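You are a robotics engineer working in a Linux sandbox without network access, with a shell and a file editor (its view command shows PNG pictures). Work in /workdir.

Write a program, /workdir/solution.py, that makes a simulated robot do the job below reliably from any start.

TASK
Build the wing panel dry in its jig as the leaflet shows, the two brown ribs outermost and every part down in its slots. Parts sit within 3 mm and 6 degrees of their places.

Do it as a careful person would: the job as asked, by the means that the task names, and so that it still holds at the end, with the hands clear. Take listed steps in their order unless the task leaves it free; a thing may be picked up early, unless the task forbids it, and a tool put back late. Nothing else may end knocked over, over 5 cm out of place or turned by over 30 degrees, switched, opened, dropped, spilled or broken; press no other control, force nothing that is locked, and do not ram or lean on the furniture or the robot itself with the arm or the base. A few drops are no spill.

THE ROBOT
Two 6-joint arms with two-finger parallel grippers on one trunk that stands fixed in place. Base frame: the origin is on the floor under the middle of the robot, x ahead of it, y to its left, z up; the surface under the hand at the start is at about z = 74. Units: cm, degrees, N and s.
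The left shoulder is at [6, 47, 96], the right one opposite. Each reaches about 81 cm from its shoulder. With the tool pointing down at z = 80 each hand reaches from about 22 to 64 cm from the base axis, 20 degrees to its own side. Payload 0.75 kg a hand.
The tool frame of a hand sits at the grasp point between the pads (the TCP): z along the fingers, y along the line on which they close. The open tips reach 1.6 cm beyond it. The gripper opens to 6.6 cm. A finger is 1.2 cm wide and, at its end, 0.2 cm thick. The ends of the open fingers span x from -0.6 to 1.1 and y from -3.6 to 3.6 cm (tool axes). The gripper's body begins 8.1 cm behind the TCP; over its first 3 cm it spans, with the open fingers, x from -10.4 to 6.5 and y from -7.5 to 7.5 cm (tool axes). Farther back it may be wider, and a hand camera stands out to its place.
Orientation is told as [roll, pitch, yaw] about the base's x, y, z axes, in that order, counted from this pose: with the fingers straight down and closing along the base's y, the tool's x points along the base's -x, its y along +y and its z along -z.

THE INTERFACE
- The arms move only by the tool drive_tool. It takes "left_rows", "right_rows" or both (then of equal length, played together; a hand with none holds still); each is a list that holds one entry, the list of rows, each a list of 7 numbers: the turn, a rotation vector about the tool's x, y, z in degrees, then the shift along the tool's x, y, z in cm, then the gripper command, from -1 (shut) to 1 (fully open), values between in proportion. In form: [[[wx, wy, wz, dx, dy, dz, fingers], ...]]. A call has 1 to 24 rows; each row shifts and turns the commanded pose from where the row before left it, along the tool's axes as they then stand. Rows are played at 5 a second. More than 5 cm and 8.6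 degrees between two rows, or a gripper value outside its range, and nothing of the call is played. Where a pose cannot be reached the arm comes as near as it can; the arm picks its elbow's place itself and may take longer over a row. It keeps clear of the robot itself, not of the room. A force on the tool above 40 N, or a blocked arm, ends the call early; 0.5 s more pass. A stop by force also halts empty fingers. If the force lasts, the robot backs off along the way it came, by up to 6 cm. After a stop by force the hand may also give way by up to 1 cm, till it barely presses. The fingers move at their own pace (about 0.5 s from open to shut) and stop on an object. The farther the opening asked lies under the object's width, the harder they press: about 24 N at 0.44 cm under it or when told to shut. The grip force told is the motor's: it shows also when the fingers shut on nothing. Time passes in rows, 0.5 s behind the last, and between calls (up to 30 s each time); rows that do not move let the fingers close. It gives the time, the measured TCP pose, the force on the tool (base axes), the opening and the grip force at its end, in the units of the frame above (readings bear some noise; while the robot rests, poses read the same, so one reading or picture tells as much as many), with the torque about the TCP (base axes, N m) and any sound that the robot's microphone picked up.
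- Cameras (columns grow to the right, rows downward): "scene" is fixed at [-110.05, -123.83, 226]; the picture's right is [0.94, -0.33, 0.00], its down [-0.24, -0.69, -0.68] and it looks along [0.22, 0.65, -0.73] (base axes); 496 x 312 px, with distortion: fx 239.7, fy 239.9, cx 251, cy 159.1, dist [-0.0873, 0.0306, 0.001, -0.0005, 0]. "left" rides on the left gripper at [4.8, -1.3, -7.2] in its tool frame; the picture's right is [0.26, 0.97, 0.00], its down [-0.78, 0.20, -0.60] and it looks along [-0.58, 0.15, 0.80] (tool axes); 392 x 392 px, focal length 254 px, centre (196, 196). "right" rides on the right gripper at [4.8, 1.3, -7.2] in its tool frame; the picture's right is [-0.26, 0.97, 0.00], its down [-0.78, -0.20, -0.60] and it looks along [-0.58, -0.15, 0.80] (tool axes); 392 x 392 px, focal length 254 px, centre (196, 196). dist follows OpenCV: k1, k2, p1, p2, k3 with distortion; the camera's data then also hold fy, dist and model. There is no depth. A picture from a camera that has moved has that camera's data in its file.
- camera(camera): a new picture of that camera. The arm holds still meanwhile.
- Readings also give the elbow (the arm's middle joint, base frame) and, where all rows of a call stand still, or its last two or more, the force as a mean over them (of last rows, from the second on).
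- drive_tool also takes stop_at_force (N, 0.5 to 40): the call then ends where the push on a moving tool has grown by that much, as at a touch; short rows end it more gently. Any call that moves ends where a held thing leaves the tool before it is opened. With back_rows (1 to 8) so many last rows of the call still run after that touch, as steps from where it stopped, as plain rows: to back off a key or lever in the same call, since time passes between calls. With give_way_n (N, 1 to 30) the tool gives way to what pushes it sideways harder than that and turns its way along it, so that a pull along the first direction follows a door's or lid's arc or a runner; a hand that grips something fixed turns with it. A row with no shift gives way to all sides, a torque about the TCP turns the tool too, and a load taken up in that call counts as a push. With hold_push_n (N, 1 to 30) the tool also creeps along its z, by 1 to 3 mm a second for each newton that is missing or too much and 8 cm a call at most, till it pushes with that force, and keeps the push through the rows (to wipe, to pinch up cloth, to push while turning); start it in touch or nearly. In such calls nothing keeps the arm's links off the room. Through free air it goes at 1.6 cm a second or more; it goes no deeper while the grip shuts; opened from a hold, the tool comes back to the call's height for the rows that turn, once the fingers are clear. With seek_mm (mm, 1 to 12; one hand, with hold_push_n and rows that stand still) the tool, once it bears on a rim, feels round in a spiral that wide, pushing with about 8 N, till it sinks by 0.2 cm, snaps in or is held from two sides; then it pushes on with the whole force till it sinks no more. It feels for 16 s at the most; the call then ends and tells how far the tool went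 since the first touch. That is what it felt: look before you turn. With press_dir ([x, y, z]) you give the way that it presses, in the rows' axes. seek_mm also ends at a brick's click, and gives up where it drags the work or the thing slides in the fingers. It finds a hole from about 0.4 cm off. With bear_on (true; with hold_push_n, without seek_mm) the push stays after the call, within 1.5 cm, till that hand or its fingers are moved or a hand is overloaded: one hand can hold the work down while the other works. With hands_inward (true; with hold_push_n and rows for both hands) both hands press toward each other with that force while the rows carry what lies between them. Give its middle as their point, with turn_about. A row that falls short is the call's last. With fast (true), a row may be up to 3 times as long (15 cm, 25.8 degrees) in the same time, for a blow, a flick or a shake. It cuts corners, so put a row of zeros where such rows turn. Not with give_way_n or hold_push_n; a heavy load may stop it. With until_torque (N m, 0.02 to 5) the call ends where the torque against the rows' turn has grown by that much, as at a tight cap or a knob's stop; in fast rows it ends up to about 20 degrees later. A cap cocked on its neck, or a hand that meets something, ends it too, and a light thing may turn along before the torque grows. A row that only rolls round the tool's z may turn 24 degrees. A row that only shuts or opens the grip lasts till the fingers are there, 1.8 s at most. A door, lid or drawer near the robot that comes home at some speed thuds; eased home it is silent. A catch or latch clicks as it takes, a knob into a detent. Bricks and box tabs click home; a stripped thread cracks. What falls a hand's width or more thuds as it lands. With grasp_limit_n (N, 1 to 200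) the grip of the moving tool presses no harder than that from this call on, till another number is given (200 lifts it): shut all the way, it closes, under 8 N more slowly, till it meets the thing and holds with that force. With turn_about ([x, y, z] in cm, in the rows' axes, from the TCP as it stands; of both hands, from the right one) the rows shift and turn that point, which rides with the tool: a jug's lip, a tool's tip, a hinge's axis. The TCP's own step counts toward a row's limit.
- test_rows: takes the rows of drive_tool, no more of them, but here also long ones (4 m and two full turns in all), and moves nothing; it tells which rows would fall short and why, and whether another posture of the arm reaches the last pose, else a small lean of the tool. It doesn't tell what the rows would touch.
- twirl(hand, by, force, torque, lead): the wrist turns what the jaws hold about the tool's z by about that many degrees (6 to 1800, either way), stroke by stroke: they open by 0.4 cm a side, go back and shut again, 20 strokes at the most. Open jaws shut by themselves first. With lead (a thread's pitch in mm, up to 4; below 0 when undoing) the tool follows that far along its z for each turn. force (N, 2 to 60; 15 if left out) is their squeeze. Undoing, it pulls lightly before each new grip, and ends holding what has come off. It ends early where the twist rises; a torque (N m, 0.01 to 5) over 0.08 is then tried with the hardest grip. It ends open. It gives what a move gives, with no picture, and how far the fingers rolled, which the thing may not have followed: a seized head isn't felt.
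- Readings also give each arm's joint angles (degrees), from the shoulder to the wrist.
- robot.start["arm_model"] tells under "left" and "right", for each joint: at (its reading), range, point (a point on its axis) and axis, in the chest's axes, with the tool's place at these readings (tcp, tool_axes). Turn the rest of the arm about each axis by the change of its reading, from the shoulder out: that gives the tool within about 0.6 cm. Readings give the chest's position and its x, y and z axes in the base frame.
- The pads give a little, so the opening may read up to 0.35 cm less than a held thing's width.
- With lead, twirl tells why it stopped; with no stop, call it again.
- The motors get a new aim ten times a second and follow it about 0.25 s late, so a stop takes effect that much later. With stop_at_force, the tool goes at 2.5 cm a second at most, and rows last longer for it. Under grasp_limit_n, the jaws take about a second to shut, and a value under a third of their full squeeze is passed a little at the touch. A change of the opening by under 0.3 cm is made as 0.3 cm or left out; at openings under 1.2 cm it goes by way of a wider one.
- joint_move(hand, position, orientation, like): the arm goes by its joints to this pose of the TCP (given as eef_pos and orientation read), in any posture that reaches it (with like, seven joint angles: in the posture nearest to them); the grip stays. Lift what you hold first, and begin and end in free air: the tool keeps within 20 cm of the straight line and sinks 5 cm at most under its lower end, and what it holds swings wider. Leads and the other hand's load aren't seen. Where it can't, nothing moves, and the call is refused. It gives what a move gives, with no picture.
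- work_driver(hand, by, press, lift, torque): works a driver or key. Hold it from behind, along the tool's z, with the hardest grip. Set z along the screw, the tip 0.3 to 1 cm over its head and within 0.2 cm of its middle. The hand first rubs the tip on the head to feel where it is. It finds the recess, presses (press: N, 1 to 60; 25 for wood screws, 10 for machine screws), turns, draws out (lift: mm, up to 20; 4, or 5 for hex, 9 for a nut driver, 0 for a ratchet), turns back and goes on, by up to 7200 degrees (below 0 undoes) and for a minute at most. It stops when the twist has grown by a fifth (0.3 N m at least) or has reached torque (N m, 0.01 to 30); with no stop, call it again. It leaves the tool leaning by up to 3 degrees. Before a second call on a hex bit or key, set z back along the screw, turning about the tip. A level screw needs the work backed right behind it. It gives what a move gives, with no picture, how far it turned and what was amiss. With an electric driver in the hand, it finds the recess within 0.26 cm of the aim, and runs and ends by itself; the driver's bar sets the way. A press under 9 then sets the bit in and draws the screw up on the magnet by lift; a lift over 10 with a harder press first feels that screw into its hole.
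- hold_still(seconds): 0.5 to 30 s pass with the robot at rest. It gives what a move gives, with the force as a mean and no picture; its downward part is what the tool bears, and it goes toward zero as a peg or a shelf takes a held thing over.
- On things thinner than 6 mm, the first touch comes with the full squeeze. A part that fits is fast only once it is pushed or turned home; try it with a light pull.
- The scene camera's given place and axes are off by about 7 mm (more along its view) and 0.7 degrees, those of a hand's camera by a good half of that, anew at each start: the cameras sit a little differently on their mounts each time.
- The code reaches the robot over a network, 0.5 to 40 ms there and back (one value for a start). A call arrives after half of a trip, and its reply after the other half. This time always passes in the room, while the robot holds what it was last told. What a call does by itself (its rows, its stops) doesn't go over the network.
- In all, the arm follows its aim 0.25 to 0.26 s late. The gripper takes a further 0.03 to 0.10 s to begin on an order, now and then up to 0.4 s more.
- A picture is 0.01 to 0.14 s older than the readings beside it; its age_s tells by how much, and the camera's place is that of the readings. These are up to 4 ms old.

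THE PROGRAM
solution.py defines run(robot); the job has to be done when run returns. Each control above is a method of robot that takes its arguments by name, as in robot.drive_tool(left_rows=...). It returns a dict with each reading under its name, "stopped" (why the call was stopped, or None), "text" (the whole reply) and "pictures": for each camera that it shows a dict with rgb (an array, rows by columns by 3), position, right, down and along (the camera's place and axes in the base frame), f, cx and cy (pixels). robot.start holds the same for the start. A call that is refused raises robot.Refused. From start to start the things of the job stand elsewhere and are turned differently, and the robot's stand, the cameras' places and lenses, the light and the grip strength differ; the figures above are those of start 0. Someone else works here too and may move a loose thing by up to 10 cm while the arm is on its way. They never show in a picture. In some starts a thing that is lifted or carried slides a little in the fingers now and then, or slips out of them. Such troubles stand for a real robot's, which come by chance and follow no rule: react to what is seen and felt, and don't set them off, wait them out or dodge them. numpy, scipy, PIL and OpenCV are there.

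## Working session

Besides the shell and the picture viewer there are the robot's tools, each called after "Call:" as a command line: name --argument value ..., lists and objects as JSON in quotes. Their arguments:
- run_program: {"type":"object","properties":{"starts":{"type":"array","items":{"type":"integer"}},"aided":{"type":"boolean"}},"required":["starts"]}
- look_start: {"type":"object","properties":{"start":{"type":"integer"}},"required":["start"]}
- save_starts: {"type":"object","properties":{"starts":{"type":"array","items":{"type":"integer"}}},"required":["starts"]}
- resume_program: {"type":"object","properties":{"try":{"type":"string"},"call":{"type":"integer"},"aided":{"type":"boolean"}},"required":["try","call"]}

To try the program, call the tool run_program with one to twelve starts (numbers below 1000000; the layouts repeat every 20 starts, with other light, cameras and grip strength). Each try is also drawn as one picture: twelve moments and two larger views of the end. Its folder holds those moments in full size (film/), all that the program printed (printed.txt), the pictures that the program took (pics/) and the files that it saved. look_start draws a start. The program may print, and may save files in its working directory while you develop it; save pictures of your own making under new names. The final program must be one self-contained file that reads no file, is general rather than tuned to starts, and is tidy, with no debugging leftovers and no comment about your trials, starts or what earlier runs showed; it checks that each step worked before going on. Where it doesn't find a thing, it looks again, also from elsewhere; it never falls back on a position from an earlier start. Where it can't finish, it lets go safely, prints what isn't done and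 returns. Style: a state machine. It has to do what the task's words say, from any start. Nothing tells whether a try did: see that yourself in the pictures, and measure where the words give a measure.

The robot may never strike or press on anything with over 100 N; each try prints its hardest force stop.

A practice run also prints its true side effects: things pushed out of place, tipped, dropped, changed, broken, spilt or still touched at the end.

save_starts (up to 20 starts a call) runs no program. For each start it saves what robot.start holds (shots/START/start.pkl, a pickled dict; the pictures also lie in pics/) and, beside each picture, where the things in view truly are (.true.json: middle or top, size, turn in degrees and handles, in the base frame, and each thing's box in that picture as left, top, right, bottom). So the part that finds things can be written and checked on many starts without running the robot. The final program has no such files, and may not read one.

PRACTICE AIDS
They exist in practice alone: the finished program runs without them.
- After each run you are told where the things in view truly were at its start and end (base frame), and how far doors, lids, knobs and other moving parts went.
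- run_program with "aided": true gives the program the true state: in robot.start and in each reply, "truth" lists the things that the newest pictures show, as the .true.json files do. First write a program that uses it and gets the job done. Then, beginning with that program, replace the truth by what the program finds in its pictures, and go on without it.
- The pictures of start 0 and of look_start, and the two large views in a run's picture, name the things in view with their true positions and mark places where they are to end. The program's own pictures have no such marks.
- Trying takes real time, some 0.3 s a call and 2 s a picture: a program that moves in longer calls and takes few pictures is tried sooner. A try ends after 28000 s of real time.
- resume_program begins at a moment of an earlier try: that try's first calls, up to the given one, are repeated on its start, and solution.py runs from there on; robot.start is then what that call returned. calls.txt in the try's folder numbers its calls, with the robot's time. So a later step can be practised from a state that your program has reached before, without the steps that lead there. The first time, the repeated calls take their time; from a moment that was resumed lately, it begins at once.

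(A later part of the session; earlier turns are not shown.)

Call:
run_program --starts '[156,157,158,159,160,161,162,163,164,165,166,167]' --aided false

```text
start 156: the program ran to its end; ended at 1286 s after 694 calls; force stops 0; side effects: none; picture: runs/034_start156/film.png
truly, at the start (base frame, cm): main spar middle [34.5, 5.3, 76.0], turned -82.0 degrees; rear spar middle [30.5, 4.7, 75.5], turned -82.0 degrees; end rib middle [56.2, 34.4, 76.1], turned -84.0 degrees; foam core rib middle [55.5, 41.4, 76.1], turned -84.0 degrees; foam core rib middle [55.9, 37.9, 76.1], turned -84.0 degrees; foam core rib middle [56.6, 30.9, 76.1], turned -84.0 degrees; foam core rib middle [56.9, 27.4, 76.1], turned -84.0 degrees; foam core rib middle [57.6, 20.5, 76.1], turned -84.0 degrees; end rib middle [57.3, 23.9, 76.1], turned -84.0 degrees; servo mount middle [32.1, 38.4, 75.5], turned -83.0 degrees; servo mount middle [41.8, 31.1, 75.5], turned -117.0 degrees; carbon tube middle [43.2, -26.2, 75.9], turned 8.0 degrees; spruce stringer middle [43.8, -30.2, 75.8], turned 8.0 degrees; leading edge strip middle [44.5, -34.8, 76.5], turned 8.0 degrees; trailing edge strip middle [58.3, -52.9, 74.6], turned 178.0 degrees; spar holder middle [32.5, 5.0, 74.8], turned -82.0 degrees
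truly, at the end (base frame, cm): main spar middle [47.2, -3.5, 77.6], turned -90.0 degrees; rear spar middle [54.7, -3.5, 77.1], turned -90.0 degrees; end rib middle [50.1, 11.6, 77.7], turned -90.0 degrees; foam core rib middle [50.2, -13.5, 77.7], turned -90.0 degrees; foam core rib middle [50.2, -8.5, 77.7], turned -90.0 degrees; foam core rib middle [50.1, 6.5, 77.7], turned -90.0 degrees; foam core rib middle [50.1, -3.5, 77.7], turned -90.0 degrees; foam core rib middle [50.2, 1.5, 77.7], turned -90.0 degrees; end rib middle [50.2, -18.5, 77.7], turned -90.0 degrees; servo mount middle [51.0, -11.0, 77.7], turned -90.0 degrees; servo mount middle [51.0, 4.0, 77.7], turned -90.0 degrees; carbon tube middle [45.0, -3.4, 78.4], turned -90.0 degrees; spruce stringer middle [52.6, -3.5, 78.2], turned -90.0 degrees; leading edge strip middle [42.6, -3.6, 77.3], turned -90.0 degrees; trailing edge strip middle [58.8, -3.5, 76.8], turned -90.0 degrees; blue mailer left inner wall middle [41.7, -63.1, 74.1], turned to 0.0 degrees (shut 90.0, open 0.0)
truly, parts that move: blue mailer left inner wall turns from 90 (shut) to 0 (open) degrees: 0 at the start, 0 to 0 on the way, 0 at the end; blue mailer left front ear turns from 90 (shut) to 0 (open) degrees: -0 at the start, -0 to -0 on the way, -0 at the end; blue mailer left outer wall turns from 90 (shut) to 0 (open) degrees: -0 at the start, -0 to -0 on the way, -0 at the end; blue mailer left back ear turns from 90 (shut) to 0 (open) degrees: 0 at the start, 0 to 0 on the way, 0 at the end; blue mailer left lid wing turns from 90 (shut) to 0 (open) degrees: 0 at the start, 0 to 0 on the way, 0 at the end
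The wing panel is built.

start 157: the program ran to its end; ended at 1429 s after 767 calls; force stops 0; side effects: none; picture: runs/034_start157/film.png
truly, at the start (base frame, cm): main spar middle [38.2, -5.7, 76.0], turned -85.0 degrees; rear spar middle [34.3, -6.0, 75.5], turned -85.0 degrees; end rib middle [60.6, 29.8, 76.1], turned -84.0 degrees; foam core rib middle [59.8, 36.7, 76.1], turned -84.0 degrees; foam core rib middle [60.2, 33.3, 76.1], turned -84.0 degrees; foam core rib middle [61.0, 26.3, 76.1], turned -84.0 degrees; foam core rib middle [61.4, 22.8, 76.1], turned -84.0 degrees; foam core rib middle [62.1, 15.9, 76.1], turned -84.0 degrees; end rib middle [61.7, 19.3, 76.1], turned -84.0 degrees; servo mount middle [39.2, 20.7, 75.5], turned -35.0 degrees; servo mount middle [41.0, 31.6, 75.5], turned -168.0 degrees; carbon tube middle [51.4, -34.2, 75.9], turned 5.0 degrees; spruce stringer middle [51.8, -38.2, 75.8], turned 5.0 degrees; leading edge strip middle [51.7, -56.2, 75.1], turned -1.0 degrees; trailing edge strip middle [52.7, -49.2, 76.0], turned 5.0 degrees; spar holder middle [36.2, -5.9, 74.8], turned -85.0 degrees
truly, at the end (base frame, cm): main spar middle [52.2, -8.5, 77.6], turned -90.0 degrees; rear spar middle [59.7, -8.5, 77.1], turned -90.0 degrees; end rib middle [55.2, 6.5, 77.7], turned -90.0 degrees; foam core rib middle [55.2, -18.5, 77.7], turned -90.0 degrees; foam core rib middle [55.2, -13.4, 77.7], turned -90.0 degrees; foam core rib middle [55.2, -8.5, 77.7], turned -90.0 degrees; foam core rib middle [55.2, 1.6, 77.7], turned -90.0 degrees; foam core rib middle [55.2, -3.4, 77.7], turned -90.0 degrees; end rib middle [55.2, -23.5, 77.7], turned -90.0 degrees; servo mount middle [56.0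, -15.9, 77.7], turned -90.0 degrees; servo mount middle [56.0, -0.9, 77.7], turned -90.0 degrees; carbon tube middle [50.1, -8.6, 78.4], turned 90.0 degrees; spruce stringer middle [57.7, -8.5, 78.2], turned 90.0 degrees; leading edge strip middle [47.6, -8.5, 77.3], turned -90.0 degrees; trailing edge strip middle [63.8, -8.6, 76.8], turned -90.0 degrees; blue mailer left inner wall middle [46.7, -68.1, 74.1], turned to 0.0 degrees (shut 90.0, open 0.0)
truly, parts that move: blue mailer left inner wall turns from 90 (shut) to 0 (open) degrees: 0 at the start, 0 to 0 on the way, 0 at the end; blue mailer left wall top turns from 90 (shut) to 0 (open) degrees: 0 at the start, 0 to 0 on the way, 0 at the end; blue mailer left front ear turns from 90 (shut) to 0 (open) degrees: -0 at the start, -0 to -0 on the way, -0 at the end
The wing panel is built.

start 158: the program ran to its end; ended at 1327 s after 707 calls; force stops 0; side effects: none; picture: runs/034_start158/film.png
truly, at the start (base frame, cm): main spar middle [35.8, 2.8, 76.0], turned -96.0 degrees; rear spar middle [31.8, 3.2, 75.5], turned -96.0 degrees; end rib middle [56.1, 34.0, 76.1], turned -87.0 degrees; foam core rib middle [55.7, 40.9, 76.1], turned -87.0 degrees; foam core rib middle [55.9, 37.4, 76.1], turned -87.0 degrees; foam core rib middle [56.3, 30.5, 76.1], turned -87.0 degrees; foam core rib middle [56.5, 27.0, 76.1], turned -87.0 degrees; foam core rib middle [56.9, 20.0, 76.1], turned -87.0 degrees; end rib middle [56.7, 23.5, 76.1], turned -87.0 degrees; servo mount middle [32.8, 40.4, 75.5], turned -127.0 degrees; servo mount middle [44.3, 32.7, 75.5], turned 176.0 degrees; carbon tube middle [50.0, -27.2, 75.9], turned 9.0 degrees; spruce stringer middle [50.6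, -31.1, 75.8], turned 9.0 degrees; leading edge strip middle [51.3, -35.8, 76.5], turned 9.0 degrees; trailing edge strip middle [56.8, -44.8, 75.4], turned 169.0 degrees; spar holder middle [33.8, 3.0, 74.8], turned -96.0 degrees
truly, at the end (base frame, cm): main spar middle [47.2, -3.5, 77.6], turned -90.0 degrees; rear spar middle [54.7, -3.5, 77.1], turned -90.0 degrees; end rib middle [50.2, 11.5, 77.7], turned -90.0 degrees; foam core rib middle [50.2, -13.5, 77.7], turned -90.0 degrees; foam core rib middle [50.2, -8.4, 77.7], turned -90.0 degrees; foam core rib middle [50.2, -3.5, 77.7], turned -90.0 degrees; foam core rib middle [50.2, 6.5, 77.7], turned -90.0 degrees; foam core rib middle [50.2, 1.5, 77.7], turned -90.0 degrees; end rib middle [50.2, -18.5, 77.7], turned -90.0 degrees; servo mount middle [51.0, -10.9, 77.7], turned -90.0 degrees; servo mount middle [50.9, 4.0, 77.7], turned -90.0 degrees; carbon tube middle [45.0, -3.5, 78.4], turned 90.0 degrees; spruce stringer middle [52.6, -3.6, 78.2], turned 90.0 degrees; leading edge strip middle [42.6, -3.6, 77.3], turned -90.0 degrees; trailing edge strip middle [58.9, -3.5, 76.8], turned -90.0 degrees; blue mailer left inner wall middle [41.7, -63.1, 74.1], turned to 0.0 degrees (shut 90.0, open 0.0)
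truly, parts that move: blue mailer left inner wall turns from 90 (shut) to 0 (open) degrees: 0 at the start, 0 to 0 on the way, 0 at the end; blue mailer left front ear turns from 90 (shut) to 0 (open) degrees: -0 at the start, -0 to -0 on the way, -0 at the end; blue mailer left outer wall turns from 90 (shut) to 0 (open) degrees: -0 at the start, -0 to -0 on the way, -0 at the end; blue mailer left back ear turns from 90 (shut) to 0 (open) degrees: 0 at the start, 0 to 0 on the way, 0 at the end; blue mailer left wall top turns from 90 (shut) to 0 (open) degrees: 0 at the start, 0 to 0 on the way, 0 at the end; blue mailer front wall turns from 90 (shut) to 0 (open) degrees: 0 at the start, 0 to 0 on the way, 0 at the end; blue mailer left lid wing turns from 90 (shut) to 0 (open) degrees: 0 at the start, 0 to 0 on the way, 0 at the end
The wing panel is built.

start 159: the program ran to its end; ended at 1517 s after 796 calls; force stops 0; side effects: none; picture: runs/034_start159/film.png
truly, at the start (base frame, cm): main spar middle [38.2, -6.1, 76.0], turned -94.0 degrees; rear spar middle [34.2, -5.8, 75.5], turned -94.0 degrees; end rib middle [60.9, 29.4, 76.1], turned -79.0 degrees; foam core rib middle [59.6, 36.3, 76.1], turned -79.0 degrees; foam core rib middle [60.3, 32.8, 76.1], turned -79.0 degrees; foam core rib middle [61.6, 26.0, 76.1], turned -79.0 degrees; foam core rib middle [62.3, 22.5, 76.1], turned -79.0 degrees; foam core rib middle [63.6, 15.6, 76.1], turned -79.0 degrees; end rib middle [62.9, 19.1, 76.1], turned -79.0 degrees; servo mount middle [45.3, 22.1, 75.5], turned 118.0 degrees; servo mount middle [46.2, 32.4, 75.5], turned 107.0 degrees; carbon tube middle [53.6, -31.5, 75.9], turned -4.0 degrees; spruce stringer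 middle [53.3, -35.5, 75.8], turned -4.0 degrees; leading edge strip middle [53.0, -40.2, 76.5], turned -4.0 degrees; trailing edge strip middle [51.7, -54.2, 75.5], turned 25.0 degrees; spar holder middle [36.2, -6.0, 74.8], turned -94.0 degrees
truly, at the end (base frame, cm): main spar middle [52.2, -8.5, 77.6], turned -90.0 degrees; rear spar middle [59.7, -8.5, 77.1], turned -90.0 degrees; end rib middle [55.2, 6.5, 77.7], turned -90.0 degrees; foam core rib middle [55.2, -13.5, 77.7], turned -90.0 degrees; foam core rib middle [55.2, -18.5, 77.7], turned -90.0 degrees; foam core rib middle [55.2, -8.5, 77.7], turned -90.0 degrees; foam core rib middle [55.2, 1.6, 77.7], turned -90.0 degrees; foam core rib middle [55.2, -3.5, 77.7], turned -90.0 degrees; end rib middle [55.2, -23.5, 77.7], turned -90.0 degrees; servo mount middle [56.0, -0.9, 77.7], turned -90.0 degrees; servo mount middle [56.0, -15.9, 77.7], turned -90.0 degrees; carbon tube middle [50.1, -8.5, 78.4], turned 90.0 degrees; spruce stringer middle [57.7, -8.7, 78.2], turned 90.0 degrees; leading edge strip middle [47.6, -8.5, 77.3], turned -90.0 degrees; trailing edge strip middle [63.8, -8.6, 76.8], turned -90.0 degrees; blue mailer left inner wall middle [46.7, -68.1, 74.1], turned to 0.0 degrees (shut 90.0, open 0.0)
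truly, parts that move: blue mailer left inner wall turns from 90 (shut) to 0 (open) degrees: 0 at the start, 0 to 0 on the way, 0 at the end
Trouble: the servo mount is not where it was.
The wing panel is built.

start 160: the program ran to its end; ended at 1561 s after 841 calls; force stops 0; side effects: none; picture: runs/034_start160/film.png
truly, at the start (base frame, cm): main spar middle [39.4, 1.3, 76.0], turned -98.0 degrees; rear spar middle [35.4, 1.9, 75.5], turned -98.0 degrees; end rib middle [63.7, 40.8, 76.1], turned -96.0 degrees; foam core rib middle [64.5, 47.7, 76.1], turned -96.0 degrees; foam core rib middle [64.1, 44.2, 76.1], turned -96.0 degrees; foam core rib middle [63.3, 37.3, 76.1], turned -96.0 degrees; foam core rib middle [62.9, 33.8, 76.1], turned -96.0 degrees; foam core rib middle [62.2, 26.8, 76.1], turned -96.0 degrees; end rib middle [62.6, 30.3, 76.1], turned -96.0 degrees; servo mount middle [43.4, 47.3, 75.5], turned -30.0 degrees; servo mount middle [39.5, 25.4, 75.5], turned -12.0 degrees; carbon tube middle [45.3, -25.9, 75.9], turned 6.0 degrees; spruce stringer middle [45.7, -29.9, 75.8], turned 6.0 degrees; leading edge strip middle [46.2, -34.6, 76.5], turned 6.0 degrees; trailing edge strip middle [63.8, -46.3, 74.6], turned 6.0 degrees; spar holder middle [37.4, 1.6, 74.8], turned -98.0 degrees
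truly, at the end (base frame, cm): main spar middle [52.2, 1.5, 77.6], turned -90.0 degrees; rear spar middle [59.7, 1.5, 77.1], turned -90.0 degrees; end rib middle [55.2, 16.5, 77.7], turned -90.0 degrees; foam core rib middle [55.2, -3.4, 77.7], turned -90.0 degrees; foam core rib middle [55.3, 11.5, 77.7], turned -90.0 degrees; foam core rib middle [55.2, -8.5, 77.7], turned -90.0 degrees; foam core rib middle [55.2, 1.5, 77.7], turned -90.0 degrees; foam core rib middle [55.3, 6.5, 77.7], turned -90.0 degrees; end rib middle [55.2, -13.5, 77.7], turned -90.0 degrees; servo mount middle [56.0, -5.9, 77.7], turned -90.0 degrees; servo mount middle [56.0, 8.9, 77.7], turned -90.0 degrees; carbon tube middle [50.1, 1.7, 78.4], turned 90.0 degrees; spruce stringer middle [57.7, 1.6, 78.2], turned 90.0 degrees; leading edge strip middle [47.6, 1.6, 77.3], turned -90.0 degrees; trailing edge strip middle [63.8, 1.5, 76.8], turned -90.0 degrees; blue mailer left front ear middle [38.0, -66.0, 74.1], turned to -0.0 degrees (shut 90.0, open 0.0)
truly, parts that move: blue mailer left front ear turns from 90 (shut) to 0 (open) degrees: -0 at the start, -0 to -0 on the way, -0 at the end; blue mailer left inner wall turns from 90 (shut) to 0 (open) degrees: 0 at the start, 0 to 0 on the way, 0 at the end; blue mailer left wall top turns from 90 (shut) to 0 (open) degrees: 0 at the start, 0 to 0 on the way, 0 at the end; blue mailer left outer wall turns from 90 (shut) to 0 (open) degrees: -0 at the start, -0 to -0 on the way, -0 at the end; blue mailer left back ear turns from 90 (shut) to 0 (open) degrees: 0 at the start, 0 to 0 on the way, 0 at the end; blue mailer left lid wing turns from 90 (shut) to 0 (open) degrees: 0 at the start, 0 to 0 on the way, 0 at the end; blue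 mailer front wall turns from 90 (shut) to 0 (open) degrees: 0 at the start, 0 to 0 on the way, 0 at the end
The wing panel is built.

start 161: the program ran to its end; ended at 1450 s after 731 calls; force stops 0; side effects: none; picture: runs/034_start161/film.png
truly, at the start (base frame, cm): main spar middle [34.0, -18.0, 76.0], turned -87.0 degrees; rear spar middle [30.0, -18.3, 75.5], turned -87.0 degrees; end rib middle [55.4, 19.1, 76.1], turned -97.0 degrees; foam core rib middle [56.2, 26.1, 76.1], turned -97.0 degrees; foam core rib middle [55.8, 22.6, 76.1], turned -97.0 degrees; foam core rib middle [55.0, 15.7, 76.1], turned -97.0 degrees; foam core rib middle [54.5, 12.2, 76.1], turned -97.0 degrees; foam core rib middle [53.7, 5.2, 76.1], turned -97.0 degrees; end rib middle [54.1, 8.7, 76.1], turned -97.0 degrees; servo mount middle [32.7, 22.1, 75.5], turned -77.0 degrees; servo mount middle [34.6, 7.6, 75.5], turned 170.0 degrees; carbon tube middle [41.7, -43.5, 75.9], turned 6.0 degrees; spruce stringer middle [42.1, -47.5, 75.8], turned 6.0 degrees; leading edge strip middle [47.2, -66.6, 75.1], turned -176.0 degrees; trailing edge strip middle [43.2, -58.4, 76.0], turned 6.0 degrees; spar holder middle [32.0, -18.1, 74.8], turned -87.0 degrees
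truly, at the end (base frame, cm): main spar middle [47.2, -18.5, 77.6], turned 90.0 degrees; rear spar middle [54.7, -18.5, 77.1], turned 90.0 degrees; end rib middle [50.3, -33.5, 77.7], turned -90.0 degrees; foam core rib middle [50.3, -23.5, 77.7], turned -90.0 degrees; foam core rib middle [50.3, -28.5, 77.7], turned -90.0 degrees; foam core rib middle [50.3, -18.5, 77.7], turned -90.0 degrees; foam core rib middle [50.3, -13.5, 77.7], turned -90.0 degrees; foam core rib middle [50.3, -8.5, 77.7], turned -90.0 degrees; end rib middle [50.3, -3.5, 77.7], turned -90.0 degrees; servo mount middle [51.0, -10.9, 77.7], turned -90.0 degrees; servo mount middle [51.0, -25.9, 77.7], turned -90.0 degrees; carbon tube middle [45.2, -18.5, 78.4], turned -90.0 degrees; spruce stringer middle [52.8, -18.6, 78.2], turned -90.0 degrees; leading edge strip middle [42.6, -18.6, 77.3], turned -90.0 degrees; trailing edge strip middle [58.8, -18.6, 76.8], turned -90.0 degrees; strip holder middle [42.5, -51.7, 75.0], turned -84.0 degrees
truly, parts that move: blue mailer left inner wall turns from 90 (shut) to 0 (open) degrees: 0 at the start, 0 to 0 on the way, 0 at the end
Trouble: the servo mount is not where it was.
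The wing panel is built.

start 162: the program ran to its end; ended at 1361 s after 734 calls; force stops 0; side effects: none; picture: runs/034_start162/film.png
truly, at the start (base frame, cm): main spar middle [34.7, 4.9, 76.0], turned -87.0 degrees; rear spar middle [30.7, 4.7, 75.5], turned -87.0 degrees; end rib middle [50.0, 32.7, 76.1], turned -87.0 degrees; foam core rib middle [49.6, 39.7, 76.1], turned -87.0 degrees; foam core rib middle [49.8, 36.2, 76.1], turned -87.0 degrees; foam core rib middle [50.2, 29.2, 76.1], turned -87.0 degrees; foam core rib middle [50.4, 25.7, 76.1], turned -87.0 degrees; foam core rib middle [50.8, 18.7, 76.1], turned -87.0 degrees; end rib middle [50.6, 22.2, 76.1], turned -87.0 degrees; servo mount middle [33.8, 32.5, 75.5], turned -20.0 degrees; servo mount middle [36.3, 42.0, 75.5], turned -17.0 degrees; carbon tube middle [48.4, -27.3, 75.9], turned 2.0 degrees; spruce stringer middle [48.6, -31.2, 75.8], turned 2.0 degrees; leading edge strip middle [48.7, -36.0, 76.5], turned 2.0 degrees; trailing edge strip middle [56.1, -49.3, 74.6], turned -1.0 degrees; spar holder middle [32.7, 4.8, 74.8], turned -87.0 degrees
truly, at the end (base frame, cm): main spar middle [47.2, -3.5, 77.6], turned -90.0 degrees; rear spar middle [54.7, -3.5, 77.1], turned -90.0 degrees; end rib middle [50.1, -18.5, 77.7], turned -90.0 degrees; foam core rib middle [50.1, -13.5, 77.7], turned -90.0 degrees; foam core rib middle [50.2, -8.5, 77.7], turned -90.0 degrees; foam core rib middle [50.2, -3.5, 77.7], turned -90.0 degrees; foam core rib middle [50.2, 6.5, 77.7], turned -90.0 degrees; foam core rib middle [50.2, 1.5, 77.7], turned -90.0 degrees; end rib middle [50.2, 11.5, 77.7], turned -90.0 degrees; servo mount middle [51.0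, 4.0, 77.7], turned -90.0 degrees; servo mount middle [51.0, -10.9, 77.7], turned -90.0 degrees; carbon tube middle [45.1, -3.3, 78.4], turned -90.0 degrees; spruce stringer middle [52.7, -3.5, 78.2], turned -90.0 degrees; leading edge strip middle [42.6, -3.4, 77.3], turned -90.0 degrees; trailing edge strip middle [58.8, -3.6, 76.8], turned -90.0 degrees; blue mailer left inner wall middle [41.7, -63.1, 74.1], turned to 0.0 degrees (shut 90.0, open 0.0)
truly, parts that move: blue mailer left inner wall turns from 90 (shut) to 0 (open) degrees: 0 at the start, 0 to 0 on the way, 0 at the end
Trouble: the trailing edge is not where it was.
The wing panel is built.

start 163: the program ran to its end; ended at 1532 s after 770 calls; force stops 0; side effects: none; picture: runs/034_start163/film.png
truly, at the start (base frame, cm): main spar middle [42.8, -9.7, 76.0], turned -88.0 degrees; rear spar middle [38.8, -9.8, 75.5], turned -88.0 degrees; end rib middle [56.5, 26.3, 76.1], turned -83.0 degrees; foam core rib middle [55.7, 33.2, 76.1], turned -83.0 degrees; foam core rib middle [56.1, 29.8, 76.1], turned -83.0 degrees; foam core rib middle [57.0, 22.8, 76.1], turned -83.0 degrees; foam core rib middle [57.4, 19.3, 76.1], turned -83.0 degrees; foam core rib middle [58.3, 12.4, 76.1], turned -83.0 degrees; end rib middle [57.8, 15.9, 76.1], turned -83.0 degrees; servo mount middle [40.9, 16.7, 75.5], turned 92.0 degrees; servo mount middle [37.6, 24.9, 75.5], turned 96.0 degrees; carbon tube middle [53.0, -38.5, 75.9], turned -8.0 degrees; spruce stringer middle [52.5, -42.5, 75.8], turned -8.0 degrees; leading edge strip middle [51.9, -47.2, 76.5], turned -8.0 degrees; trailing edge strip middle [56.0, -57.9, 75.8], turned -156.0 degrees; rib holder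 middle [57.0, 22.8, 74.7], turned -83.0 degrees
truly, at the end (base frame, cm): main spar middle [52.2, -13.5, 77.6], turned -90.0 degrees; rear spar middle [59.7, -13.5, 77.1], turned -90.0 degrees; end rib middle [55.2, -28.5, 77.7], turned -90.0 degrees; foam core rib middle [55.2, -23.5, 77.7], turned -90.0 degrees; foam core rib middle [55.2, -18.5, 77.7], turned -90.0 degrees; foam core rib middle [55.2, -13.4, 77.7], turned -90.0 degrees; foam core rib middle [55.2, -8.5, 77.7], turned -90.0 degrees; foam core rib middle [55.2, -3.4, 77.7], turned -90.0 degrees; end rib middle [55.2, 1.5, 77.7], turned -90.0 degrees; servo mount middle [56.0, -5.9, 77.7], turned -90.0 degrees; servo mount middle [55.9, -21.1, 77.7], turned -90.0 degrees; carbon tube middle [50.1, -13.2, 78.4], turned 90.0 degrees; spruce stringer middle [57.7, -13.6, 78.2], turned -90.0 degrees; leading edge strip middle [47.6, -13.4, 77.3], turned -90.0 degrees; trailing edge strip middle [63.8, -13.5, 76.8], turned -90.0 degrees; strip holder middle [51.9, -46.8, 75.0], turned -97.0 degrees
truly, parts that move: blue mailer left inner wall turns from 90 (shut) to 0 (open) degrees: 0 at the start, 0 to 0 on the way, 0 at the end; blue mailer left front ear turns from 90 (shut) to 0 (open) degrees: -0 at the start, -0 to -0 on the way, -0 at the end; blue mailer left outer wall turns from 90 (shut) to 0 (open) degrees: -0 at the start, -0 to -0 on the way, -0 at the end; blue mailer left wall top turns from 90 (shut) to 0 (open) degrees: 0 at the start, 0 to 0 on the way, 0 at the end; blue mailer left lid wing turns from 90 (shut) to 0 (open) degrees: 0 at the start, 0 to 0 on the way, 0 at the end; blue mailer left back ear turns from 90 (shut) to 0 (open) degrees: 0 at the start, 0 to 0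 on the way, 0 at the end
The wing panel is built.

start 164: the program ran to its end; ended at 1390 s after 750 calls; force stops 0; side effects: none; picture: runs/034_start164/film.png
truly, at the start (base frame, cm): main spar middle [36.1, -7.8, 76.0], turned -85.0 degrees; rear spar middle [32.1, -8.2, 75.5], turned -85.0 degrees; end rib middle [55.1, 34.3, 76.1], turned -90.0 degrees; foam core rib middle [55.1, 41.3, 76.1], turned -90.0 degrees; foam core rib middle [55.1, 37.8, 76.1], turned -90.0 degrees; foam core rib middle [55.1, 30.8, 76.1], turned -90.0 degrees; foam core rib middle [55.2, 27.3, 76.1], turned -90.0 degrees; foam core rib middle [55.2, 20.3, 76.1], turned -90.0 degrees; end rib middle [55.2, 23.8, 76.1], turned -90.0 degrees; servo mount middle [33.6, 40.2, 75.5], turned 38.0 degrees; servo mount middle [37.8, 26.7, 75.5], turned -103.0 degrees; carbon tube middle [43.1, -29.6, 75.9], turned 1.0 degrees; spruce stringer middle [43.2, -33.6, 75.8], turned 1.0 degrees; leading edge strip middle [43.2, -38.3, 76.5], turned 1.0 degrees; trailing edge strip middle [52.0, -44.7, 76.0], turned -179.0 degrees; spar holder middle [34.1, -8.0, 74.8], turned -85.0 degrees
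truly, at the end (base frame, cm): main spar middle [47.2, -3.5, 77.6], turned -90.0 degrees; rear spar middle [54.7, -3.5, 77.1], turned -90.0 degrees; end rib middle [50.2, 11.5, 77.7], turned -90.0 degrees; foam core rib middle [50.2, -8.5, 77.7], turned -90.0 degrees; foam core rib middle [50.2, -3.4, 77.7], turned -90.0 degrees; foam core rib middle [50.2, -13.5, 77.7], turned -90.0 degrees; foam core rib middle [50.2, 6.5, 77.7], turned -90.0 degrees; foam core rib middle [50.2, 1.6, 77.7], turned -90.0 degrees; end rib middle [50.2, -18.5, 77.7], turned -90.0 degrees; servo mount middle [50.9, 4.0, 77.7], turned -90.0 degrees; servo mount middle [50.9, -10.9, 77.7], turned -90.0 degrees; carbon tube middle [45.1, -3.4, 78.4], turned -90.0 degrees; spruce stringer middle [52.7, -3.5, 78.2], turned -90.0 degrees; leading edge strip middle [42.6, -3.5, 77.3], turned -90.0 degrees; trailing edge strip middle [58.8, -3.5, 76.8], turned -90.0 degrees; blue mailer left inner wall middle [41.7, -63.1, 74.1], turned to 0.0 degrees (shut 90.0, open 0.0)
truly, parts that move: blue mailer left inner wall turns from 90 (shut) to 0 (open) degrees: 0 at the start, 0 to 0 on the way, 0 at the end
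Trouble: the end rib is not where it was.
Trouble: the servo mount is not where it was.
The wing panel is built.

start 165: the program ran to its end; ended at 1331 s after 713 calls; force stops 0; side effects: none; picture: runs/034_start165/film.png
truly, at the start (base frame, cm): main spar middle [35.0, -7.9, 76.0], turned -87.0 degrees; rear spar middle [31.0, -8.1, 75.5], turned -87.0 degrees; end rib middle [54.0, 33.0, 76.1], turned -98.0 degrees; foam core rib middle [55.0, 39.9, 76.1], turned -98.0 degrees; foam core rib middle [54.5, 36.4, 76.1], turned -98.0 degrees; foam core rib middle [53.5, 29.5, 76.1], turned -98.0 degrees; foam core rib middle [53.0, 26.1, 76.1], turned -98.0 degrees; foam core rib middle [52.0, 19.1, 76.1], turned -98.0 degrees; end rib middle [52.5, 22.6, 76.1], turned -98.0 degrees; servo mount middle [33.5, 27.0, 75.5], turned 80.0 degrees; servo mount middle [40.2, 37.5, 75.5], turned -90.0 degrees; carbon tube middle [42.3, -30.1, 75.9], turned 1.0 degrees; spruce stringer middle [42.4, -34.1, 75.8], turned 1.0 degrees; leading edge strip middle [42.5, -38.8, 76.5], turned 1.0 degrees; trailing edge strip middle [51.6, -48.3, 76.0], turned -153.0 degrees; spar holder middle [33.0, -8.0, 74.8], turned -87.0 degrees
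truly, at the end (base frame, cm): main spar middle [47.2, -3.5, 77.6], turned -90.0 degrees; rear spar middle [54.7, -3.5, 77.1], turned -90.0 degrees; end rib middle [50.2, 11.5, 77.7], turned -90.0 degrees; foam core rib middle [50.2, -3.5, 77.7], turned -90.0 degrees; foam core rib middle [50.2, -8.5, 77.7], turned -90.0 degrees; foam core rib middle [50.2, -13.5, 77.7], turned -90.0 degrees; foam core rib middle [50.2, 1.5, 77.7], turned -90.0 degrees; foam core rib middle [50.2, 6.5, 77.7], turned -90.0 degrees; end rib middle [50.2, -18.5, 77.7], turned -90.0 degrees; servo mount middle [51.0, 4.0, 77.7], turned -90.0 degrees; servo mount middle [51.0, -11.1, 77.7], turned -90.0 degrees; carbon tube middle [45.1, -3.6, 78.4], turned -90.0 degrees; spruce stringer middle [52.7, -3.4, 78.2], turned -90.0 degrees; leading edge strip middle [42.6, -3.5, 77.3], turned -90.0 degrees; trailing edge strip middle [58.8, -3.6, 76.8], turned -90.0 degrees; blue mailer left inner wall middle [41.7, -63.1, 74.1], turned to 0.0 degrees (shut 90.0, open 0.0)
truly, parts that move: blue mailer left inner wall turns from 90 (shut) to 0 (open) degrees: 0 at the start, 0 to 0 on the way, 0 at the end
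The wing panel is built.

start 166: the program ran to its end; ended at 1739 s after 856 calls; force stops 0; side effects: none; picture: runs/034_start166/film.png
truly, at the start (base frame, cm): main spar middle [38.3, -15.7, 76.0], turned -90.0 degrees; rear spar middle [29.5, -17.7, 74.9], turned 89.0 degrees; end rib middle [57.3, 17.9, 76.1], turned -88.0 degrees; foam core rib middle [57.0, 24.9, 76.1], turned -88.0 degrees; foam core rib middle [57.2, 21.4, 76.1], turned -88.0 degrees; foam core rib middle [57.5, 14.4, 76.1], turned -88.0 degrees; foam core rib middle [57.6, 10.9, 76.1], turned -88.0 degrees; foam core rib middle [57.9, 3.9, 76.1], turned -88.0 degrees; end rib middle [57.7, 7.4, 76.1], turned -88.0 degrees; servo mount middle [35.8, 11.3, 75.5], turned -159.0 degrees; servo mount middle [42.5, 23.6, 75.5], turned -140.0 degrees; carbon tube middle [41.2, -42.3, 75.9], turned 11.0 degrees; spruce stringer middle [42.0, -46.2, 75.8], turned 11.0 degrees; leading edge strip middle [42.9, -50.8, 76.5], turned 11.0 degrees; trailing edge strip middle [63.5, -62.7, 74.6], turned -173.0 degrees; rib holder middle [57.5, 14.4, 74.7], turned -88.0 degrees
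truly, at the end (base frame, cm): main spar middle [47.2, -18.5, 77.6], turned -90.0 degrees; rear spar middle [54.7, -18.5, 77.1], turned -90.0 degrees; end rib middle [50.2, -3.5, 77.7], turned -90.0 degrees; foam core rib middle [50.3, -18.5, 77.7], turned -90.0 degrees; foam core rib middle [50.3, -28.5, 77.7], turned -90.0 degrees; foam core rib middle [50.3, -23.5, 77.7], turned -90.0 degrees; foam core rib middle [50.3, -13.5, 77.7], turned -90.0 degrees; foam core rib middle [50.2, -8.5, 77.7], turned -90.0 degrees; end rib middle [50.3, -33.5, 77.7], turned -90.0 degrees; servo mount middle [51.0, -26.0, 77.7], turned -90.0 degrees; servo mount middle [51.0, -10.9, 77.7], turned -90.0 degrees; carbon tube middle [45.2, -18.5, 78.4], turned -90.0 degrees; spruce stringer middle [52.8, -18.6, 78.2], turned -90.0 degrees; leading edge strip middle [42.5, -18.6, 77.3], turned -90.0 degrees; trailing edge strip middle [58.8, -18.6, 76.8], turned -90.0 degrees; strip holder middle [42.8, -50.3, 75.0], turned -79.0 degrees
truly, parts that move: blue mailer left inner wall turns from 90 (shut) to 0 (open) degrees: 0 at the start, 0 to 0 on the way, 0 at the end; blue mailer left outer wall turns from 90 (shut) to 0 (open) degrees: -0 at the start, -0 to -0 on the way, -0 at the end; blue mailer left front ear turns from 90 (shut) to 0 (open) degrees: -0 at the start, -0 to -0 on the way, -0 at the end; blue mailer left back ear turns from 90 (shut) to 0 (open) degrees: 0 at the start, 0 to 0 on the way, 0 at the end; blue mailer left lid wing turns from 90 (shut) to 0 (open) degrees: 0 at the start, 0 to 0 on the way, 0 at the end; door lever turns from 0 (shut) to 40 (open) degrees: -0 at the start, -0 to -0 on the way, -0 at the end
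Trouble: stopped in row 7 (right hand): the held thing left the tool; the commanded pose is now the measured one.
Trouble: the rear spar is not where it was.
The wing panel is built.

start 167: the program ran to its end; ended at 1283 s after 692 calls; force stops 0; side effects: none; picture: runs/034_start167/film.png
truly, at the start (base frame, cm): main spar middle [33.2, -8.0, 76.0], turned -90.0 degrees; rear spar middle [29.2, -8.0, 75.5], turned -90.0 degrees; end rib middle [54.6, 36.9, 76.1], turned -86.0 degrees; foam core rib middle [54.1, 43.9, 76.1], turned -86.0 degrees; foam core rib middle [54.3, 40.4, 76.1], turned -86.0 degrees; foam core rib middle [54.9, 33.4, 76.1], turned -86.0 degrees; foam core rib middle [55.1, 29.9, 76.1], turned -86.0 degrees; foam core rib middle [55.7, 22.9, 76.1], turned -86.0 degrees; end rib middle [55.4, 26.4, 76.1], turned -86.0 degrees; servo mount middle [32.3, 15.7, 75.5], turned -84.0 degrees; servo mount middle [40.7, 32.7, 75.5], turned 119.0 degrees; carbon tube middle [46.7, -28.8, 75.9], turned 0.0 degrees; spruce stringer middle [46.7, -32.8, 75.8], turned 0.0 degrees; leading edge strip middle [45.5, -50.1, 75.1], turned 179.0 degrees; trailing edge strip middle [46.7, -43.8, 76.0], turned 0.0 degrees; spar holder middle [31.2, -8.0, 74.8], turned -90.0 degrees
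truly, at the end (base frame, cm): main spar middle [47.2, -3.5, 77.6], turned -90.0 degrees; rear spar middle [54.7, -3.5, 77.1], turned -90.0 degrees; end rib middle [50.2, 11.5, 77.7], turned -90.0 degrees; foam core rib middle [50.2, -3.5, 77.7], turned -90.0 degrees; foam core rib middle [50.2, -13.5, 77.7], turned -90.0 degrees; foam core rib middle [50.2, -8.5, 77.7], turned -90.0 degrees; foam core rib middle [50.2, 6.5, 77.7], turned -90.0 degrees; foam core rib middle [50.2, 1.5, 77.7], turned -90.0 degrees; end rib middle [50.2, -18.5, 77.7], turned -90.0 degrees; servo mount middle [51.0, -10.9, 77.7], turned -90.0 degrees; servo mount middle [51.0, 4.0, 77.7], turned -90.0 degrees; carbon tube middle [45.1, -3.3, 78.4], turned -90.0 degrees; spruce stringer middle [52.7, -3.5, 78.2], turned -90.0 degrees; leading edge strip middle [42.6, -3.5, 77.3], turned -90.0 degrees; trailing edge strip middle [58.9, -3.4, 76.8], turned -90.0 degrees; blue mailer left inner wall middle [41.7, -63.1, 74.1], turned to 0.0 degrees (shut 90.0, open 0.0)
truly, parts that move: blue mailer left inner wall turns from 90 (shut) to 0 (open) degrees: 0 at the start, 0 to 0 on the way, 0 at the end; blue mailer left outer wall turns from 90 (shut) to 0 (open) degrees: -0 at the start, -0 to -0 on the way, -0 at the end; blue mailer left front ear turns from 90 (shut) to 0 (open) degrees: -0 at the start, -0 to -0 on the way, -0 at the end; blue mailer left back ear turns from 90 (shut) to 0 (open) degrees: 0 at the start, 0 to 0 on the way, 0 at the end; blue mailer left lid wing turns from 90 (shut) to 0 (open) degrees: 0 at the start, 0 to 0 on the way, 0 at the end; blue mailer front wall turns from 90 (shut) to 0 (open) degrees: 0 at the start, 0 to 0 on the way, 0 at the end
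The wing panel is built.
```

```bash
cd /workdir; cp solution.py tmp/final_034.py; rm -rf tmp/src_034; cp -r src tmp/src_034; cat src/*.py | cmp - solution.py && echo "solution == src"; ls runs/034_start163/pics | grep png | sort -n | tail -32 | tr '\n' ' '; ls tmp/*.py | tail -40 | tr '\n' ' '; ls dev; ls shots | tr '\n' ' '
```

```text
solution == src
681_right.png 685_left.png 694_right.png 695_left.png 700_right.png 702_right.png 704_right.png 716_right.png 719_left.png 733_right.png 734_left.png 738_right.png 741_right.png 744_right.png 754_right.png 757_left.png 770_right.png 771_left.png 775_right.png 777_right.png 779_right.png 781_right.png 783_right.png 785_right.png 794_right.png 797_left.png 809_right.png 810_left.png 815_right.png 817_right.png 821_left.png 825_left.png tmp/final_025.py tmp/final_027.py tmp/final_034.py tmp/final_before.py tmp/loose.py tmp/new_ends.py tmp/old_ends.py tmp/old_vision.py tmp/sh.py tmp/slides.py tmp/t1.py tmp/t10.py tmp/t11.py tmp/t12.py tmp/t13.py tmp/t14.py tmp/t15.py tmp/t16.py tmp/t17.py tmp/t18.py tmp/t2.py tmp/t20.py tmp/t3.py tmp/t4.py tmp/t5.py tmp/t6.py tmp/t7.py tmp/t8.py tmp/t9.py tmp/t_replay_old.py tmp/v.py tmp/v2.py tmp/v3.py tmp/v4.py tmp/v5.py tmp/x.py tmp/x126.py tmp/x149.py tmp/xdrop.py tmp/ystat.py ba.py
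cases.py
col.py
drop.py
fit0.py
fric.py
kerr.py
kerr2.py
kerr3.py
lib.py
m.py
mk_end.py
mk_ends.py
models0.py
offline.py
ov.py
par
rec.py
resume.py
t1.py
t2.py
t3.py
t_a.py
t_abs.py
t_abss.py
t_ax.py
t_axs.py
t_cal.py
t_ck.py
t_cks.py
t_col.py
t_col2.py
t_e.py
t_end.py
t_ends.py
t_ends2.py
t_find.py
t_foot.py
t_h.py
t_jig.py
t_leaf.py
t_len.py
t_plan.py
t_reg.py
t_reg2.py
t_regs.py
t_replay.py
t_roll.py
t_sc.py
t_score.py
t_scs.py
t_sight.py
t_te.py
t_tube.py
t_v.py
t_x.py
vis0.py
watch.py
0 1 10 11 12 124 126 13 136 137 138 139 14 140 141 142 143 144 145 146 147 149 15 16 17 18 19 2 3 4 5 6 7 8 9 
```

Call:
save_starts --starts '[156,157,158,159,160,161,162,163,164,165,166,167]'

```text
shots/156: start.pkl, pics/000_scene.true.json, pics/000_right.true.json, pics/000_left.true.json
shots/157: start.pkl, pics/000_scene.true.json, pics/000_right.true.json, pics/000_left.true.json
shots/158: start.pkl, pics/000_scene.true.json, pics/000_right.true.json, pics/000_left.true.json
shots/159: start.pkl, pics/000_scene.true.json, pics/000_right.true.json, pics/000_left.true.json
shots/160: start.pkl, pics/000_scene.true.json, pics/000_right.true.json, pics/000_left.true.json
shots/161: start.pkl, pics/000_scene.true.json, pics/000_right.true.json, pics/000_left.true.json
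shots/162: start.pkl, pics/000_scene.true.json, pics/000_right.true.json, pics/000_left.true.json
shots/163: start.pkl, pics/000_scene.true.json, pics/000_right.true.json, pics/000_left.true.json
shots/164: start.pkl, pics/000_scene.true.json, pics/000_right.true.json, pics/000_left.true.json
shots/165: start.pkl, pics/000_scene.true.json, pics/000_right.true.json, pics/000_left.true.json
shots/166: start.pkl, pics/000_scene.true.json, pics/000_right.true.json, pics/000_left.true.json
shots/167: start.pkl, pics/000_scene.true.json, pics/000_right.true.json, pics/000_left.true.json
```

```bash
cd /workdir && cmp solution.py tmp/final_034.py && echo same && wc -l solution.py && ls && ls tries 2>/dev/null | tail -3
```

```text
same
2505 solution.py
__pycache__
dev
explib.py
explib2.py
kin.py
mk
pics
plan1.py
plan2.py
plan3.py
runs
shots
solution.py
src
start0
tmp
tools.py
```

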